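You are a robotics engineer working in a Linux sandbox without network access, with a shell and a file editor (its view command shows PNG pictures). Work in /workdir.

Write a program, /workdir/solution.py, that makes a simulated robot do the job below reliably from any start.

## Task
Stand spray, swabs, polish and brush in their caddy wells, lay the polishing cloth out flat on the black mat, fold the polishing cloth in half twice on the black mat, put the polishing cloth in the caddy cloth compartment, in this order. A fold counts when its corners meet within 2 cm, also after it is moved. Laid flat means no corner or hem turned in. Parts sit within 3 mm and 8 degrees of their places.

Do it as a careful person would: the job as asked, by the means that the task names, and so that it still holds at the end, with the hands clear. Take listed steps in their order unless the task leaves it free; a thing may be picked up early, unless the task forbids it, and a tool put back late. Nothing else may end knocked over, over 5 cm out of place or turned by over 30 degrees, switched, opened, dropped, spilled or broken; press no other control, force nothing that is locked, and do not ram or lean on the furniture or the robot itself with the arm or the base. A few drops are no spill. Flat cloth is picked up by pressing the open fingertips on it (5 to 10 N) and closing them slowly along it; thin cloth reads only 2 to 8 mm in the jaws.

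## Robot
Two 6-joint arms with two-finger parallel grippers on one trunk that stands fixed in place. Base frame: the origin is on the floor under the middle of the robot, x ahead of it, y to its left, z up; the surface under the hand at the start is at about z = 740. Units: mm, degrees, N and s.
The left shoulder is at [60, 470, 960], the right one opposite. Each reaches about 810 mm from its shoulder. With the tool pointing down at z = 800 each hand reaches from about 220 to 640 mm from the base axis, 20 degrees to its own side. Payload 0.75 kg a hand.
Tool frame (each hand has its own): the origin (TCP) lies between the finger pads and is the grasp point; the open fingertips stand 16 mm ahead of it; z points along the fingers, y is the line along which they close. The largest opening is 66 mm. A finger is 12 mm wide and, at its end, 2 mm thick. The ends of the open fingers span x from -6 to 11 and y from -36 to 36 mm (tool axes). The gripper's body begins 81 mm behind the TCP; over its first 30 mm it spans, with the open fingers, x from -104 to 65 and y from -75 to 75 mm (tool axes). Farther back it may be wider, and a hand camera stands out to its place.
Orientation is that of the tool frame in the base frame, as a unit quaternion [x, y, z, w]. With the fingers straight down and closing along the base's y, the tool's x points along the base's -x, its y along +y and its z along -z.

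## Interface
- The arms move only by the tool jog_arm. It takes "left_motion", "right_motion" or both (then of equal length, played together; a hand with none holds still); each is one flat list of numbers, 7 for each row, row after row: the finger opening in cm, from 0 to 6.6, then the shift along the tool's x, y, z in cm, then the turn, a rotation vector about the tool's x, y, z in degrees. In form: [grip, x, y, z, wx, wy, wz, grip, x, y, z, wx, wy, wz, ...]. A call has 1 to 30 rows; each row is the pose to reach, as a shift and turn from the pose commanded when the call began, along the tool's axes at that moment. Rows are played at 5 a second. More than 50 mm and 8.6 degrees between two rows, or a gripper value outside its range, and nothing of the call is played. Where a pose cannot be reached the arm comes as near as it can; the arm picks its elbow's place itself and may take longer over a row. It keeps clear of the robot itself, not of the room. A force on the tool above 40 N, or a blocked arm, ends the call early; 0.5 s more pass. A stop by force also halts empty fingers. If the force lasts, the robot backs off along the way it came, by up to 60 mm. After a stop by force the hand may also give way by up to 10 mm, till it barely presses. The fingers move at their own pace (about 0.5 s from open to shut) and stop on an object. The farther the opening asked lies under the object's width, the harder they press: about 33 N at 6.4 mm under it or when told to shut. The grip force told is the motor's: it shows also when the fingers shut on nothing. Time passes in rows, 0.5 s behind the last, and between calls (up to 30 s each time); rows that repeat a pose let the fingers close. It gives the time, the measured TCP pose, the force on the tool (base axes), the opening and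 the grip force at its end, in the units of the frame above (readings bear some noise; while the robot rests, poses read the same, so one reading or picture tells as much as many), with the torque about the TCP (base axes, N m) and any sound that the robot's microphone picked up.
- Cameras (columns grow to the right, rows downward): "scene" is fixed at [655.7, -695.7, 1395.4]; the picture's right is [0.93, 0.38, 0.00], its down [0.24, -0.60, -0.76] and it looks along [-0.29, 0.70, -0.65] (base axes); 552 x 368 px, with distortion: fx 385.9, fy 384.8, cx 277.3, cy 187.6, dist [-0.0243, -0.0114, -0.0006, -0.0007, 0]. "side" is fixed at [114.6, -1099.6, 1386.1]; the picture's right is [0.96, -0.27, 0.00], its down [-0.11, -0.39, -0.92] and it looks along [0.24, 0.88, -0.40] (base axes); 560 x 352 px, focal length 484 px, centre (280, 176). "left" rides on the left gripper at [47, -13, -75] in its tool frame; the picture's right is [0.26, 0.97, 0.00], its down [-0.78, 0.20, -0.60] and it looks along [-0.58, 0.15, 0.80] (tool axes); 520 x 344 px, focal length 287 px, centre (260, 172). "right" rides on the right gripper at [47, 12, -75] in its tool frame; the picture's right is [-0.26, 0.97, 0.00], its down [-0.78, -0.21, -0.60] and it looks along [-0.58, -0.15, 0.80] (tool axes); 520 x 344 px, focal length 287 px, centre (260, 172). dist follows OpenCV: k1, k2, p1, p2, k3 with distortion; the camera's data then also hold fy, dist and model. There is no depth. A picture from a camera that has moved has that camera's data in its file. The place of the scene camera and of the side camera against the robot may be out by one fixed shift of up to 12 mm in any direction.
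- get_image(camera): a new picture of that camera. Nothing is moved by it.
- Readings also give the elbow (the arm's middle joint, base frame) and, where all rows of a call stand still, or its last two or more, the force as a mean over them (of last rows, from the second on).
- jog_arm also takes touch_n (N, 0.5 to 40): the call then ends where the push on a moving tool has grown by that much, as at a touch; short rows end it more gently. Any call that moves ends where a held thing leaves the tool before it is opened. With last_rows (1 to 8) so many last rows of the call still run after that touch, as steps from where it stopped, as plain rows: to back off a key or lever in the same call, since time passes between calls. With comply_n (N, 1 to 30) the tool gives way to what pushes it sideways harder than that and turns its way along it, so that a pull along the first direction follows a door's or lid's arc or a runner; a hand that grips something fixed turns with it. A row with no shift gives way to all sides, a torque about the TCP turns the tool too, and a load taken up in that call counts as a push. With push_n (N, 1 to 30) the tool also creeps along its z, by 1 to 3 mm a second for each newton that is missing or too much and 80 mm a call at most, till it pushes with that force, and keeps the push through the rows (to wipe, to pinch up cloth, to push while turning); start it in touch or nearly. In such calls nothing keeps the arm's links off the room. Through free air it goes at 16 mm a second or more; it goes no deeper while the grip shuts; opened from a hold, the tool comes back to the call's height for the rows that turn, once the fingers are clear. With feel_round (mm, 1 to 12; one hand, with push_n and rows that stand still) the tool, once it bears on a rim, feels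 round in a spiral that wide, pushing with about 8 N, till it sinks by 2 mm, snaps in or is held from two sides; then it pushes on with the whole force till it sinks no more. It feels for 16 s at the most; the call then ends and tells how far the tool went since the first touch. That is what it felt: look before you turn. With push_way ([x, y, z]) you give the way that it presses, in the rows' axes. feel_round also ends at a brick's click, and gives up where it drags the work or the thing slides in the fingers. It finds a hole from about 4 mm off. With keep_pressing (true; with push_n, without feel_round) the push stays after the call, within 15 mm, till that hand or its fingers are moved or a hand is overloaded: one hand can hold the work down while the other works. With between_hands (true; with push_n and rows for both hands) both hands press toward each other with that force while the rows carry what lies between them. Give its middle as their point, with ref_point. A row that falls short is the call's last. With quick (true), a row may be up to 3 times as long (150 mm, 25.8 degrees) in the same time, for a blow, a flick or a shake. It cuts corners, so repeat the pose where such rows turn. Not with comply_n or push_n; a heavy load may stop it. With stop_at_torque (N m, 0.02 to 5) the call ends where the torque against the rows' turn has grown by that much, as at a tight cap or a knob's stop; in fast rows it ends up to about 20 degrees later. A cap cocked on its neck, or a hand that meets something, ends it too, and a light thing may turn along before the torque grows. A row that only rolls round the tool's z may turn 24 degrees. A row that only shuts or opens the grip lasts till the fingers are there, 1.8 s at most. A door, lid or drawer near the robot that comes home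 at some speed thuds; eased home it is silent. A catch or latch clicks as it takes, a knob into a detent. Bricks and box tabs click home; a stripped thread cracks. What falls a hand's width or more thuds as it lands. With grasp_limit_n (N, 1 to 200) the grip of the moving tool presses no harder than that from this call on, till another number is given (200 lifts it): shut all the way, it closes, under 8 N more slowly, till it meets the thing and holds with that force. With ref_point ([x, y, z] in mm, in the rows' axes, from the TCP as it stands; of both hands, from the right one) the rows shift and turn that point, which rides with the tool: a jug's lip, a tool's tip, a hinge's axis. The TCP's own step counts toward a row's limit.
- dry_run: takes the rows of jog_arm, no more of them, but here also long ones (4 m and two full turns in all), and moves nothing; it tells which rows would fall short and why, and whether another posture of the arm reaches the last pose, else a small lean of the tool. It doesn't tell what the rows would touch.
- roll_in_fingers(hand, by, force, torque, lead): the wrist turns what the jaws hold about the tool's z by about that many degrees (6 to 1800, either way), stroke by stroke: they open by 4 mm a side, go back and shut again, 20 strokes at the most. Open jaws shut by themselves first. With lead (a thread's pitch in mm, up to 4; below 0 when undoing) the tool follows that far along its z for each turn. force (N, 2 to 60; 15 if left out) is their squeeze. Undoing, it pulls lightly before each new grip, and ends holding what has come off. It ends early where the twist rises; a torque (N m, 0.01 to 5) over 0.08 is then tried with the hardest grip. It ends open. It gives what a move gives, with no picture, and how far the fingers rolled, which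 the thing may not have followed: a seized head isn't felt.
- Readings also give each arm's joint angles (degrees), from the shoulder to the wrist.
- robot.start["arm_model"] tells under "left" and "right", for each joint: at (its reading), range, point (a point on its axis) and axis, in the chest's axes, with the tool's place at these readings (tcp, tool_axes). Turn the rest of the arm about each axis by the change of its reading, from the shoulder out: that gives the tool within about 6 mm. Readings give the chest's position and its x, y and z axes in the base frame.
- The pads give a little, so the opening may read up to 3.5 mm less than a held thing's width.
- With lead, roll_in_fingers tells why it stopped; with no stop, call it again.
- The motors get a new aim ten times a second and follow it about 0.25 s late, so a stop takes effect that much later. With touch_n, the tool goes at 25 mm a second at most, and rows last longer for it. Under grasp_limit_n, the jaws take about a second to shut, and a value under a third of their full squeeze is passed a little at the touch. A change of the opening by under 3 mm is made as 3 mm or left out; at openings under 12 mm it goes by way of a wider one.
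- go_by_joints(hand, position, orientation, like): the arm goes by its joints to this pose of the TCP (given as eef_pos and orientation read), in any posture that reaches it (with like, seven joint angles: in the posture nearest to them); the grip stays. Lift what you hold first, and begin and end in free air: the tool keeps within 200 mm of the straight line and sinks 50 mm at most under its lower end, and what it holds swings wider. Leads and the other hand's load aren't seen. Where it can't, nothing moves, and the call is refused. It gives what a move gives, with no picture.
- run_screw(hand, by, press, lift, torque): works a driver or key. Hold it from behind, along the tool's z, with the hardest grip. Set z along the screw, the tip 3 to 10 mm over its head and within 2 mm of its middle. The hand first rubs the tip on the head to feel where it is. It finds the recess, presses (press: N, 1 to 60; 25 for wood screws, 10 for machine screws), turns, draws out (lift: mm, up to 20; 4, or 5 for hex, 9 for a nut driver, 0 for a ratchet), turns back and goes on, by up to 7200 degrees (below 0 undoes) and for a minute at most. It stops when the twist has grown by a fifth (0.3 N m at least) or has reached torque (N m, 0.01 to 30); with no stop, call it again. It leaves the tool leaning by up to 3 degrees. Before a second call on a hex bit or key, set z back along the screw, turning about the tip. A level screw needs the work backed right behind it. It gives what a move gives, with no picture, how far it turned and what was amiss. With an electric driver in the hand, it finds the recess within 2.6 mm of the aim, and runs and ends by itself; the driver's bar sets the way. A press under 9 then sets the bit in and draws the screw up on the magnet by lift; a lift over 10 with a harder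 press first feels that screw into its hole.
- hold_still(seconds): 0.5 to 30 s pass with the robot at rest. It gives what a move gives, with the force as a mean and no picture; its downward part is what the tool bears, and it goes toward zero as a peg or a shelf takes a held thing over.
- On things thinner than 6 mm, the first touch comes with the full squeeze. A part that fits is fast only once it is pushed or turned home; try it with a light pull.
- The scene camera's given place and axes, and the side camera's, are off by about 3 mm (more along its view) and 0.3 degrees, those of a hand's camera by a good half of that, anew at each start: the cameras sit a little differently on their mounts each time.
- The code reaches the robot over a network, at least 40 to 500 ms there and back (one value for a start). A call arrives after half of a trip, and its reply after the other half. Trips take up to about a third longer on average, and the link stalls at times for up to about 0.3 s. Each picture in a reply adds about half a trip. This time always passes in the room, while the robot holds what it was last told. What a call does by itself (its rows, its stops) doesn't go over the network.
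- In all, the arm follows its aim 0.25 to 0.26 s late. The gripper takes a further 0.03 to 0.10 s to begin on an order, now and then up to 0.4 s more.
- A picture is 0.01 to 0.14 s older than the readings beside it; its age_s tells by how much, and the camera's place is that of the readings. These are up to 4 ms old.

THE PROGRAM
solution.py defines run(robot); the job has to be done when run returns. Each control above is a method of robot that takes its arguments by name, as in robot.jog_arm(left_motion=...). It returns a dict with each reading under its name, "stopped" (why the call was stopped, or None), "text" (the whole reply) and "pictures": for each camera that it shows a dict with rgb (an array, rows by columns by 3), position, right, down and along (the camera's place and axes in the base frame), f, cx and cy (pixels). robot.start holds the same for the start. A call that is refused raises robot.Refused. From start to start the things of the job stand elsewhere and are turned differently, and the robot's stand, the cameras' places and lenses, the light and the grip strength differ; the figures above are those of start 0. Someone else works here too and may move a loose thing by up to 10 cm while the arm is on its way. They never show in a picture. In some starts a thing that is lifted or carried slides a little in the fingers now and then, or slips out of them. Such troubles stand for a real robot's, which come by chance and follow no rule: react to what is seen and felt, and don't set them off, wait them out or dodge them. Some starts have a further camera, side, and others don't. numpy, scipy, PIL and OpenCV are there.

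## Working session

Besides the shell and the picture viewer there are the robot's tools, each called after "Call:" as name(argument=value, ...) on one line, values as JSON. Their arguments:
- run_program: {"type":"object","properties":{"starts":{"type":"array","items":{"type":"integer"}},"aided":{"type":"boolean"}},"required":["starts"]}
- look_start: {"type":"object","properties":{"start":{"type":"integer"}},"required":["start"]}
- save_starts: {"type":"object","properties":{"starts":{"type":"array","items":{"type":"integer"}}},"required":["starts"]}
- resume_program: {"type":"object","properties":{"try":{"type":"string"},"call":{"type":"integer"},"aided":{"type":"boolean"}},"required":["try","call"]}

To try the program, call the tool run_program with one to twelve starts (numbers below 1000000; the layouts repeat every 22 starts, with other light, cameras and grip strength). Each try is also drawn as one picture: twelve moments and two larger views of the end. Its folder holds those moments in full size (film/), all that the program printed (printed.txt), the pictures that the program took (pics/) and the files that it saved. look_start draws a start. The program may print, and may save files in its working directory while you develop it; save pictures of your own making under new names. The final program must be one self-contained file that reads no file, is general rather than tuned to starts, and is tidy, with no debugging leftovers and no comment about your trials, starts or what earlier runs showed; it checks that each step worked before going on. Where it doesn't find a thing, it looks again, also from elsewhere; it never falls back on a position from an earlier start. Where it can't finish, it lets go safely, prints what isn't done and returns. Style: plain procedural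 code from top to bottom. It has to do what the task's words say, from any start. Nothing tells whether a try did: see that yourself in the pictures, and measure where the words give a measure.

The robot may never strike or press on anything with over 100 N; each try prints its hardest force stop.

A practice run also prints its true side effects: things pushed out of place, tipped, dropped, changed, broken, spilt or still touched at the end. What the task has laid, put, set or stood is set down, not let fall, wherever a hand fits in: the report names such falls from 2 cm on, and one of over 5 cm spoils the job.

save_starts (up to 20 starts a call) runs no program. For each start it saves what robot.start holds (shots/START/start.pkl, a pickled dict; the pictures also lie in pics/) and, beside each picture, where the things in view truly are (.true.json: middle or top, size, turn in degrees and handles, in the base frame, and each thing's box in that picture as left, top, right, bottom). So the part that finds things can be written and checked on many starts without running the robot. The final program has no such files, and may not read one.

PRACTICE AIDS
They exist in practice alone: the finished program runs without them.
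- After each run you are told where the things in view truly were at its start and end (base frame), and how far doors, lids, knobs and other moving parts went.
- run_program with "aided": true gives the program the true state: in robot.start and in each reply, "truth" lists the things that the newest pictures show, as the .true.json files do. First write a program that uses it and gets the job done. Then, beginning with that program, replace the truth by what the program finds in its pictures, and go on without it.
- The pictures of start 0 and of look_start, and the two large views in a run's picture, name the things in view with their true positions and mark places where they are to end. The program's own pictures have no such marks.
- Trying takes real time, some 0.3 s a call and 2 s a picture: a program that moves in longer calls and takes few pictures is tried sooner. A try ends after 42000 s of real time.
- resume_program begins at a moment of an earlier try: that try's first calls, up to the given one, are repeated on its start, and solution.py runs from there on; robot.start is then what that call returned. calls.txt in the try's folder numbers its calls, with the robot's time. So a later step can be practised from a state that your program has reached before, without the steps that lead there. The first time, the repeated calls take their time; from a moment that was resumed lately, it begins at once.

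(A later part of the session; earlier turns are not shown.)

```bash
cd /workdir && cp dev/final_053.py solution.py && wc -l solution.py src/*.py
```

```text
  1976 solution.py
   604 src/a_core.py
   369 src/b_bottles.py
   400 src/c_hands.py
   139 src/c_see.py
   482 src/d_cloth.py
    26 src/z_main.py
  3996 total
```

```bash
cd /workdir && cat src/d_cloth.py
```

```text
# ---------------------------------------------------------------- spreading the cloth

# distance from the end, height and roll of the hands while they lay down what hangs from them
SPREAD_PATH = ((360, 285, 0), (265, 230, 0), (75, 45, 0), (0, 28, 0))
HALF_PATH = ((205, 160, 0), (145, 125, 0.2), (35, 25, 0.4), (0, 18, 0.6))
QUARTER_PATH = ((195, 158, 0.7), (195, 140, 0.7), (160, 126, 0.7), (130, 106, 0.7), (85, 66, 0.8), (35, 25, 0.8),
                (0, 18, 0.8))
HEM, INSET, ALONG_HEM = 5.0, 23.0, 8.0
ASKEW, BACKWARDS = 0.52, 3.17


def on_mat(x, y):
    """The place x behind the nearest line of the mat on which the hands work, and y left of its middle."""
    return from_frame(frame("mat"), (max(20 - MAT_HALF[0], 242 - frame("mat")[0]) + x, y))


def best_y():
    """How far left of the mat's middle both hands work best, with the fingers clear of the caddy."""
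    return np.clip(-40 - frame("mat")[1], -25, 10)


def within_reach(hand, xy):
    arm = xy - SHOULDER[hand][:2]
    return xy - unit(arm) * max(norm(arm) - 565, 0)


def lies_on_mat(cloth):
    return (np.abs(to_frame(frame("mat"), cloth.edge)) < MAT_HALF + 4).all()


def hem_end(corner, sign):
    """A corner as the end of the hem that leaves it anticlockwise (1) or clockwise (-1).

    Gives the point, and the headings along that hem and across it.
    """
    return corner.point, corner.bisector - sign * np.pi / 4, corner.bisector + sign * np.pi / 4


def pinch_place(point, along, across):
    """Where to pinch beside the end of a hem, and the yaws that close across the hem."""
    return point + ALONG_HEM * direction(along) + INSET * direction(across), [along, along + np.pi]


def pull(cloth, corner, end):
    """Draws a corner over the mat to the place end; tells whether a hand could reach it."""
    for hand, sign in product(("right", "left"), (1, -1)):
        goal = within_reach(hand, end)
        turn = np.clip(0.7 * wrap(frame("mat")[2] - 0.9 - corner.bisector), -0.8, 0.8)
        grips = best_grips({hand: grip_options(hand, *pinch_place(*hem_end(corner, sign)), turn, goal)})
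        if grips:
            if pinch(cloth, grips, 35.0, 45, thickest=9):
                ends = {hand: (goal, grips[hand][1] + turn, 0.0)}
                carry([(between(grips, ends, share), 25, 0) for share in (0.3, 0.6, 1)], None, 100)
                smooth_out(ends, hem_end(corner, sign)[2] + turn)
            return True
    return False


def uncurl(cloth):
    """Draws the cloth's nearest lobe away from its raised edge, so that a corner curled under there trails out.

    The edge is raised where some view shows cloth outside it. Returns the step's name, or None if there is no
    such edge within reach.
    """
    tip = cloth.edge[cloth.edge[:, 0] < cloth.edge[:, 0].min() + 22].mean(0)
    xy = tip + 26 * unit(cloth.middle - tip)
    outside = np.fmax.reduce(cloth_layers(cloth.views, cloth.edge - 6 * cloth.inward, TABLE + 2))
    raised = cloth.edge[(outside > 0.5) & (norm(cloth.edge - tip) < 65)]
    if len(raised) < 12:
        return None
    away = unit(unit(cloth.middle - xy) + 2 * unit(xy - raised.mean(0)))
    xy = xy + 4 * away
    dbg("TRY uncurl", len(raised), int(np.degrees(heading(away))), local(xy, heading(away), tip))
    for hand in HANDS[::-1]:
        if grips := best_grips({hand: grip_options(hand, xy, [outward(hand, xy)])}):
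            return "uncurl" if stroke(cloth, grips, {hand: 50 * at(away, 0)}) else "miss"
    return None


def make_hold(score, places, length, facing, crosswise=None, thickest=9.0):
    """Two places to lift the cloth by, anticlockwise, with the promise of laying it flat and the length between them.

    crosswise is the added cost of closing along the hem rather than across it; None rules that out.
    """
    crosswise = 0.4 if crosswise is None and not facing else crosswise
    return SimpleNamespace(score=score, places=places, length=length, facing=facing, crosswise=crosswise,
                           thickest=thickest)


def spread(cloth, hold, goal=None):
    """Lifts the cloth at two places and lays it out on the mat; returns the step's name, or None if out of reach.

    A hem that faces the robot stays on its side. Otherwise the hands go away from the robot, so that the
    corners that hang lowest come to lie where they are best reached.
    """
    yaw = frame("mat")[2] + (0 if hold.facing else 0.15)
    middle = on_mat(25, best_y()) if hold.facing else on_mat(max(275, 545 - on_mat(0, 0)[0]), best_y() + 20)
    middle, yaw = goal or (middle, yaw)
    for hands in (HANDS,) if hold.facing else (HANDS[::-1], HANDS):
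        places, options, turns, corners = dict(zip(hands, hold.places)), {}, {}, {}
        if abs(wrap(heading(places["left"][0] - places["right"][0]) - np.pi / 2)) > 1.75:
            continue
        for hand in HANDS:
            point, along, across = places[hand]
            corners[hand] = middle + SIGN[hand] * hold.length / 2 * direction(yaw + np.pi / 2)
            turns[hand] = wrap(yaw - SIGN[hand] * np.pi / 2 - along)
            options[hand] = grip_options(hand, *pinch_place(point, along, across), turns[hand], corners[hand])
            if hold.crosswise is not None:
                options[hand] += [(cost + hold.crosswise, grip) for cost, grip in
                                  grip_options(hand, *pinch_place(point, across, along), turns[hand], corners[hand])]
        grips = best_grips(options, 23.0, (160, 285))
        if grips:
            S.held = [grip[0] for grip in grips.values()]
            if not pinch(cloth, grips, 35.0, 45, thickest=hold.thickest):
                return "miss"
            ends = {hand: (from_frame(np.r_[corners[hand], turns[hand]], xy - places[hand][0]), start + turns[hand], 0)
                    for hand, (xy, start, _) in grips.items()}
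            level = best_grips({hand: grip_options(hand, xy, [end]) for hand, (xy, end, _) in ends.items()})
            way = yaw if hold.facing else yaw + np.pi
            drag_lay(grips, level or ends, way, SPREAD_PATH)
            if level:
                smooth_out(level, way)
            else:
                let_go(ends, yaw, roll=0.0)
            S.held = list(corners.values())
            return "spread" if hold.facing else "turn"
    return None


def find_holds(cloth, corners):
    """Pairs of places at which two hands might lift the cloth.

    Best are both ends of a hem, then a corner and a place along its hem, then any two tips far apart.
    """
    holds, count = [], len(cloth.edge)

    def add(weights, score, places, length):
        for weight, facing in zip(weights, (True, False)):
            holds.append(make_hold(weight * score, places, length, facing))

    for a, b in permutations(corners, 2):
        arc, chord, places = (b.index - a.index) % count, norm(a.point - b.point), [hem_end(a, 1), hem_end(b, -1)]
        likely = np.exp(-((arc - SIDE + 8) / 40) ** 2) * ramp(chord, 130, 245) ** 2 * ramp(chord, SIDE + 20, SIDE + 8)
        add((1.6, 0.6), likely * a.quality * b.quality, places, SIDE - 3)
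        if arc < count / 2 and chord > 180:
            add((0.006, 0.02), (chord / SIDE) ** 2 * (0.5 + a.quality + b.quality), places, min(chord - 15, 335))
    for corner, sign, arc in product(corners, (1, -1), range(280, 160, -22)):
        hem = cloth.edge[(corner.index + sign * np.arange(arc)) % count]
        along = heading(hem[-30] - hem[-1])
        place = (hem[-1], along, along - sign * np.pi / 2)
        innermost = pinch_place(*place)[0] + 16 * direction(place[2])
        if cv2.pointPolygonTest(cloth.edge.astype(np.float32), tuple(innermost), True) > 4:
            score = corner.quality * (arc / 280) ** 2 * ramp(norm(hem[-1] - hem[0]) / arc, 0.88, 0.97)
            add((0.07, 0.25), score, [hem_end(corner, sign), place][::sign], arc)
    return [hold for hold in holds if hold.score > 0.001]


def side_hold(cloth, box, side, score, facing, deeper=0.0, **options):
    """A hold at the ends of the straight part of the outline's near (0) or far (2) side, or that much deeper."""
    along = heading(box.corners[side] - box.corners[side - 1])
    across = along + np.pi / 2
    onward, off = to_frame(np.r_[box.corners[side], along], cloth.edge).T
    ends = [(sign * onward - 4 * np.abs(off)).argmax() for sign in (-1, 1)]
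    first, last = cloth.edge[ends] + deeper * direction(across)
    places = [(first, along, across), (last, along + np.pi, across)]
    return make_hold(score, places, min(norm(last - first), SIDE) - 3, facing, **options)


def near_side_whole(box, most):
    return box.sides[::2].min() > SIDE - 18 and max(box.hollow, *box.dents[::3]) < most


def open_up(cloth, box, last, dice):
    """Takes one step with a cloth that does not lie flat; returns its name.

    The places that were held last count for less, as they did not lead to a flat cloth. A turn has
    brought fresh corners near, so the next step spreads the cloth from there.
    """
    corners = find_corners(cloth)
    for corner in corners:
        fresh = min([ramp(norm(corner.point - xy), 40, 100) for xy in S.held], default=1)
        corner.blunt = corner.quality < 0.5
        corner.quality = (corner.quality + 0.05) * (0.3 + 0.7 * fresh) * dice.uniform(0.8, 1)
    corners.sort(key=lambda corner: -corner.quality)
    S.held = []
    dbg("corners", [(c.point, round(c.quality, 2), true_corner(c.point)) for c in corners if c.quality > 0.1 or true_corner(c.point)])
    for corner in corners if last in (None, "uncurl") else []:
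        inward = cloth.middle - corner.point
        if inward[0] > max(0.65 * norm(inward), 55 if last is None else 35):
            if corner.blunt and last is None and (step := uncurl(cloth)):
                return step
            if pull(cloth, corner, on_mat(55, min(to_frame(frame("mat"), corner.point)[1] + 140, 120))):
                return "pull"
    holds = find_holds(cloth, corners)
    if last == "turn" and cloth.share > 0.6:
        holds.append(side_hold(cloth, box, 0, 0.08, True))
    elif last in ("draw", "iron") and cloth.share > 0.85:
        holds.append(side_hold(cloth, box, 0, 9, near_side_whole(box, 13) and dice.random() < 0.7))
    holds.sort(key=lambda hold: -hold.score * (0.02 if last == "turn" and not hold.facing else 1))
    for rank, hold in enumerate(holds):
        labels = [true_corner(place[0]) for place in hold.places]
        if step := spread(cloth, hold):
            dbg("hold", rank, hold.score, int(hold.length), labels)
            return step
    if any(pull(cloth, corner, on_mat(100, 0) + 0.3 * (corner.point - cloth.middle)) for corner in corners):
        return "pull"
    raise Unfinished("the cloth lies out of reach")


def draw_flat(cloth, box):
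    """Draws the cloth away by its far corners, which unrolls the near hem; tells whether there was room for it."""
    _, right, left, _ = box.corners
    along = unit(left - right)
    away = np.array([along[1], -along[0]])
    depth = to_frame(np.r_[(left + right) / 2, heading(away)], cloth.edge)[:, 0]
    near = (depth < -SIDE / 2) & (cloth.inward @ away > 0.6)
    distance = np.clip(2 * (SIDE + depth[near].max()) + 20, 40, 110) if near.any() else 110
    x, y = to_frame(frame("mat"), (left + right) / 2)
    x = next(x for x in np.arange(min(x + distance, MAT_HALF[0] - 70), -400, -4)
             if norm(from_frame(frame("mat"), (x - SIDE / 2, best_y() + SIDE / 2)) - SHOULDER["left"][:2]) < 626)
    distance = x - to_frame(frame("mat"), (left + right) / 2)[0]
    y += np.clip(best_y() - y, -distance / 3, distance / 3)
    yaw = heading(away) + np.clip(wrap(frame("mat")[2] - heading(away)), -distance / 600, distance / 600)
    goal, now = np.r_[from_frame(frame("mat"), (x, y)), yaw], np.r_[(left + right) / 2, heading(away)]
    grips, shifts = {}, {}
    for hand, back in product(HANDS, range(110, 10, -8)):
        place = np.array([-back, SIGN[hand] * (norm(left - right) / 2 - 14)])
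        start, end = from_frame(now, place), from_frame(goal, place + [0, SIGN[hand] * (SIDE - norm(left - right)) / 2])
        options = grip_options(hand, end, [outward(hand, end)])
        if options and options[0][1][2] < 0.65 and reachable(hand, *tip_pose((start, *options[0][1][1:]))):
            grips[hand], shifts[hand] = (start, *options[0][1][1:]), at(end - start, 0)
    dbg("draw_flat", distance, {hand: (to_frame(now, grips[hand][0]), shifts[hand]) for hand in grips})
    if distance < 25 or len(grips) < 2:
        return False
    if stroke(cloth, grips, shifts):
        S.held = [xy + distance * away for xy in S.held]
    return True


def is_flat(cloth, box, slack):
    """No corner or hem is turned in, and no side falls short by more than slack."""
    return (cloth.share > 0.94 and box.hollow < 10 and box.dents.max() < 12 and box.sides.min() > SIDE - slack
            and lies_on_mat(cloth))


def flatten(cloth, box, history):
    """Takes one step with a cloth that lies nearly flat; returns its name, or None if none is of use.

    Ironing takes out the creases between the ends of the shorter diagonal.
    """
    recent = list(takewhile(lambda step: step in ("draw", "iron"), history[::-1]))
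    S.ironed = S.ironed if "iron" in recent else []
    far_side_whole = box.sides[1] > SIDE - 28 and box.dents[1:3].max() < (24 if "turn" in history else 12)
    if cloth.share > 0.8 and far_side_whole and not (near_side_whole(box, 9) and lies_on_mat(cloth)):
        if recent.count("draw") < 2 and draw_flat(cloth, box):
            return "draw"
    if cloth.share < 0.92 or box.dents[::3].max() > 14 or box.dents.max() > 24:
        return None
    missing = SIDE * np.sqrt(2) - norm(box.tips[:2] - box.tips[2:])
    right = missing.argmax()
    slack = (box.sides.min() < SIDE - 14 or box.hollow > 10 or box.dents.max() > 12
             or right not in S.ironed and missing[right] > (18 if S.ironed and "turn" not in history else 10))
    distance = np.clip(missing[right] / 2 + 14, 20, 32)
    if slack and S.ironed.count(right) < 2 and stretch(cloth, box.tips[[right + 2, right]], 9, distance):
        S.ironed.append(right)
        return "iron"
    return None


# ---------------------------------------------------------------- folding and stowing the cloth

def line_grips(line, insets, end, across_end):
    """Grips at the ends of a fold's line (left end first), and the same grips with the line's middle at end."""
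    across = heading(line[0] - line[1])
    turn = wrap(across_end - across)
    places = {hand: xy - SIGN[hand] * inset * direction(across) for hand, xy, inset in zip(HANDS, line, insets)}
    span = norm(places["left"] - places["right"])
    ends = {hand: end + SIGN[hand] * span / 2 * direction(across_end) for hand in HANDS}
    grips = best_grips({hand: grip_options(hand, places[hand], [across, across + np.pi], turn, ends[hand])
                        for hand in HANDS}, 24.0)
    return grips, grips and {hand: (ends[hand], yaw + turn, lean * (hand == "left"))
                             for hand, (_, yaw, lean) in grips.items()}


def fold_first(cloth, box):
    """Lifts the cloth by the middles of its side hems and lays it down doubled; returns the step's name.

    It is laid askew, so that both hands reach the next fold's line.
    """
    near_right, far_right, far_left, near_left = box.corners
    aside = ramp(frame("mat")[1], -50, 0)
    way = frame("mat")[2] - ASKEW - 0.2 * aside
    middle = on_mat(np.clip(410 - on_mat(0, 0)[0], 135 + 15 * aside, 150), -12 - 24 * aside)
    end = middle - SIDE / 4 * direction(way)
    creased = np.sign(np.mean([(xy - cloth.middle) @ direction(box.yaw) for xy in S.held] or [0]))
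    line = [(near + far) / 2 + creased * 0.35 * np.clip(296 - side, 0, 12) * unit(far - near)
            for near, far, side in ((near_left, far_left, box.sides[2]), (near_right, far_right, box.sides[0]))]
    dbg("line", creased, box.sides)
    grips, ends = line_grips(line, (HEM, HEM), end, way + np.pi / 2)
    if not grips:
        return None
    if not pinch(cloth, grips, 34.0, 170):
        return "miss"
    drag_lay(grips, ends, way, HALF_PATH)
    let_go(ends, way, roll=0.6)
    S.held, S.hem_way = [grip[0] for grip in ends.values()], way
    return "fold1"


def straighten(cloth, box):
    """Draws the ends of the doubled cloth apart, nearer to its shorter side; tells whether the hands reach them."""
    across, along = to_frame(np.r_[cloth.middle, box.yaw], cloth.edge).T
    for line in (np.clip(2 * (box.sides[3] - box.sides[1]), -40, 25), 0):
        ends = cloth.edge[[(SIGN[hand] * along - 2 * np.abs(across - line)).argmax() for hand in HANDS]]
        if stretch(cloth, ends, 20, (SIDE - norm(ends[0] - ends[1])) / 2 + 20):
            return True
    return False


def fold_second(cloth, box):
    """The left hand takes the spine and the right hand both layers of the open edge; returns the step's name."""
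    near_right, far_right, far_left, near_left = box.corners
    spine, hem = (near_left + near_right) / 2, (far_left + far_right) / 2
    end = on_mat(max(150, 400 - on_mat(0, 0)[0]), np.clip(-41 - frame("mat")[1], -56, 84))
    grips, ends = line_grips([spine, hem], (2.7, 20.0), end, BACKWARDS - np.pi / 2)
    if not grips:
        return None
    if failure := pinch_both_layers(cloth, grips):
        return failure
    dbg("half", [grip_width(hand) for hand in HANDS], snap("left") and "", mism())
    span = norm((fingertips("left") - fingertips("right"))[:2]) + 3
    dbg("TRY span", span, norm(ends["left"][0] - ends["right"][0]))
    grips["right"] = (grips["left"][0] + span * unit(hem - spine), *grips["right"][1:])
    xy, yaw = ends["left"][0] + (span + 8) * direction(BACKWARDS + np.pi / 2), ends["right"][1]
    ends["right"] = xy, yaw, 0.0
    drag_lay(grips, ends, BACKWARDS, QUARTER_PATH[:4])
    # the farther the hand rolls over, the less the layers stagger, and leaning lets it roll farther
    ends["right"] = xy, yaw, -0.38
    lay(ends, BACKWARDS, QUARTER_PATH[4:])
    let_go(ends, BACKWARDS, 9.5, 0.8)
    S.held = [grip[0] for grip in ends.values()]
    return "fold2"


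def square_up(cloth, box):
    """Nudges the four loose corners from both sides, which lines them up.

    Returns the step's name, or None if the fingers do not fit beside them.
    """
    closed, _, loose, _ = box.corners
    towards = heading(closed - loose)
    xy = loose + 23 * direction(towards)
    hands = sorted(HANDS, key=lambda hand: norm(xy - SHOULDER[hand][:2]))
    grips = next(filter(None, (best_grips({hand: grip_options(hand, xy, [towards])}) for hand in hands)), None)
    if not grips or in_compartment(cloth) and np.abs(to_frame(frame("caddy"), xy) - COMPARTMENT).max() > 61:
        return None
    goals = hover(cloth, grips, OPEN, 70)
    if not goals:
        return "miss"
    touch_down(goals, 3.0)
    for gap in (34.0, 26.0, 20.0):
        work_fingers(goals, gap, 3.0)
        dbg("TRY squeezed", [(grip_width(hand), snap(hand) and "") for hand in goals])
        work_fingers(goals, 60.0, 3.0)
        dbg("TRY opened", mism(box.yaw))
    rise(goals, 28)
    return "square"


def unfold(cloth, box, folds, misses):
    """Opens the last fold again: spreads the cloth from the free hem of its top layer. Returns the step's name.

    Two layers in the jaws would stay folded, so after such a miss the hands pinch deeper and the other way round.
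    """
    facing = direction(box.yaw)[0] < 0.4
    deeper = 12.5 * ((folds == 2) + 2 * (not facing) + misses)
    hold = side_hold(cloth, box, 2, 9, facing, deeper, crosswise=0.8 * (-1) ** misses,
                     thickest=2.95 if folds == 1 and misses < 2 else 9.0)
    goal = (on_mat(14 + deeper, np.clip(40 - frame("mat")[1], 0, 105)), -0.24) if folds == 2 else None
    step = spread(cloth, hold, goal)
    dbg("TRY unfold", facing, deeper, int(hold.length), step)
    if step == "spread" and folds == 2:
        S.hem_way, step = goal[1] - np.pi / 2, "unfold"
    return step


def trail(points, towards):
    """The headings that a cloth takes up while it is drawn along these points."""
    headings = [towards]
    for step in np.diff(points, axis=0):
        headings.append(headings[-1] + norm(step) / 140 * np.sin(heading(step) - headings[-1]))
    return np.array(headings)


def stow(cloth, box):
    """Takes the folded cloth by its closed corner and draws it over the wall into the compartment."""
    closed, _, loose, _ = box.corners
    towards, final = heading(closed - loose), frame("caddy")[2] + np.pi / 4
    inner, opening, inward = 30.0, 40.0, -direction(towards)
    xy = closed + (inner - opening / 2) * inward
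    start = closed + inner * inward
    end = from_frame(frame("caddy"), COMPARTMENT + [68, 86] - 0.5 * inner)
    routes = []
    for x, y in product(range(-150, -20, 10), range(-160, -20, 20)):
        via = from_frame(frame("caddy"), (x, y))
        points = np.r_[np.linspace(start, via, 9), np.linspace(via, end, 9)[1:]]
        headings = trail(points, towards)
        routes.append((300 * abs(headings[-1] - final) + norm(via - start) + norm(end - via), points, headings))
    _, points, headings = min(routes, key=lambda route: route[0])
    dbg("route", to_frame(frame("caddy"), points[[0, 8, 16]]).ravel(), np.degrees(headings[[0, 8, 16]] - final))
    grips = best_grips({"left": grip_options("left", xy, [towards - np.pi / 2], final - towards, end)})
    if grips and pinch(cloth, grips, opening, 100, 4.0, 9, at(inward, 0)):
        _, yaw, lean = grips["left"]
        ends = {"left": (end, yaw + final - towards, 0.0)}
        carry([({"left": (point, yaw + now - towards, lean * ramp(k, 6, 0))},
                42 - 12 * ramp(k, 6, 8), 0.4 * ramp(k, 8, 13))
               for k, (point, now) in enumerate(zip(points, headings))], final, 60)
        dbg("lay", grip_width("left"), mism())
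        let_go(ends, final, 16, 0.4)
    return bool(grips)


def is_half(cloth, box):
    return 0.44 < cloth.share < 0.56 and box.depth < 158 and 280 < box.width < 310 and box.dents.max() < 13


def is_quarter(cloth, box):
    return 0.23 < cloth.share < 0.3 and max(box.depth, box.width) < 176 and box.dents[1:].max() < 25


def in_compartment(cloth):
    dbg("in_compartment", to_frame(frame("caddy"), cloth.middle) - COMPARTMENT, (to_frame(frame("caddy"), cloth.edge) - COMPARTMENT).min(0), (to_frame(frame("caddy"), cloth.edge) - COMPARTMENT).max(0))
    return (np.abs(to_frame(frame("caddy"), cloth.middle) - COMPARTMENT) < 45).all()


def fold_and_stow_cloth():
    """Looks at the cloth, takes the step that its shape calls for, and looks again."""
    folds, history, dice = 0, [], np.random.default_rng(0)
    S.held, S.ironed, S.hem_way = [], [], frame("mat")[2] - ASKEW
    for _ in range(V["steps"]):
        park(*HANDS)
        loosen("caddy", 3, 0.02)
        cloth = see_cloth()
        if not cloth:
            raise Unfinished("the cloth was not found")
        folds = min(folds, 0 if cloth.share > 0.7 else 1 if cloth.share > 0.38 else 2)
        stowed = folds == 2 and in_compartment(cloth)
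        if stowed:
            cloth = map_cloth(cloth.views, CADDY_FLOOR + 2)
        box = fit_box(cloth, (frame("mat")[2], S.hem_way, BACKWARDS)[folds])
        misses = len(list(takewhile(lambda step: step == "miss", history[::-1])))
        last = history[-1 - misses] if len(history) > misses else None
        report(history, cloth, box); checkpoint(str(len(history)), history=history, folds=folds)
        halved = folds and last in ("fold1", "straighten") and is_half(cloth, box)
        rucked = last == "slip" or box.sides[1::2].min() < 286 and history[-2:] != 2 * ["straighten"]
        folded = last in ("fold2", "square", "stow") and is_quarter(cloth, box)
        ragged = last != "square" or box.dents[2] > 6 and history[-2:] != 2 * ["square"]
        if stop_here(history, cloth, box): return
        if folded and ragged and misses < 2 and (step := square_up(cloth, box)):
            folds = 2
        elif stowed and folded:
            return
        elif stowed:
            raise Unfinished("the folds have opened in the compartment")
        elif folded and stow(cloth, box):
            step = "stow"
        elif last != "turn" and (step := flatten(cloth, box, history)):
            folds = 0
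        elif last != "turn" and is_flat(cloth, box, 19) and (step := fold_first(cloth, box)):
            folds = 1
        elif halved and misses < 3 and (step := fold_second(cloth, box)):
            folds = 2 if step == "fold2" else 1
        elif folds == 1 and rucked and straighten(cloth, box):
            step = "straighten"
        elif folds and misses < 4 and (step := unfold(cloth, box, folds, misses)):
            folds *= step in ("miss", "unfold")
        else:
            folds, step = 0, open_up(cloth, fit_box(cloth, frame("mat")[2]), last, dice)
        history.append(step)
    raise Unfinished("the cloth is not folded and stowed")
```

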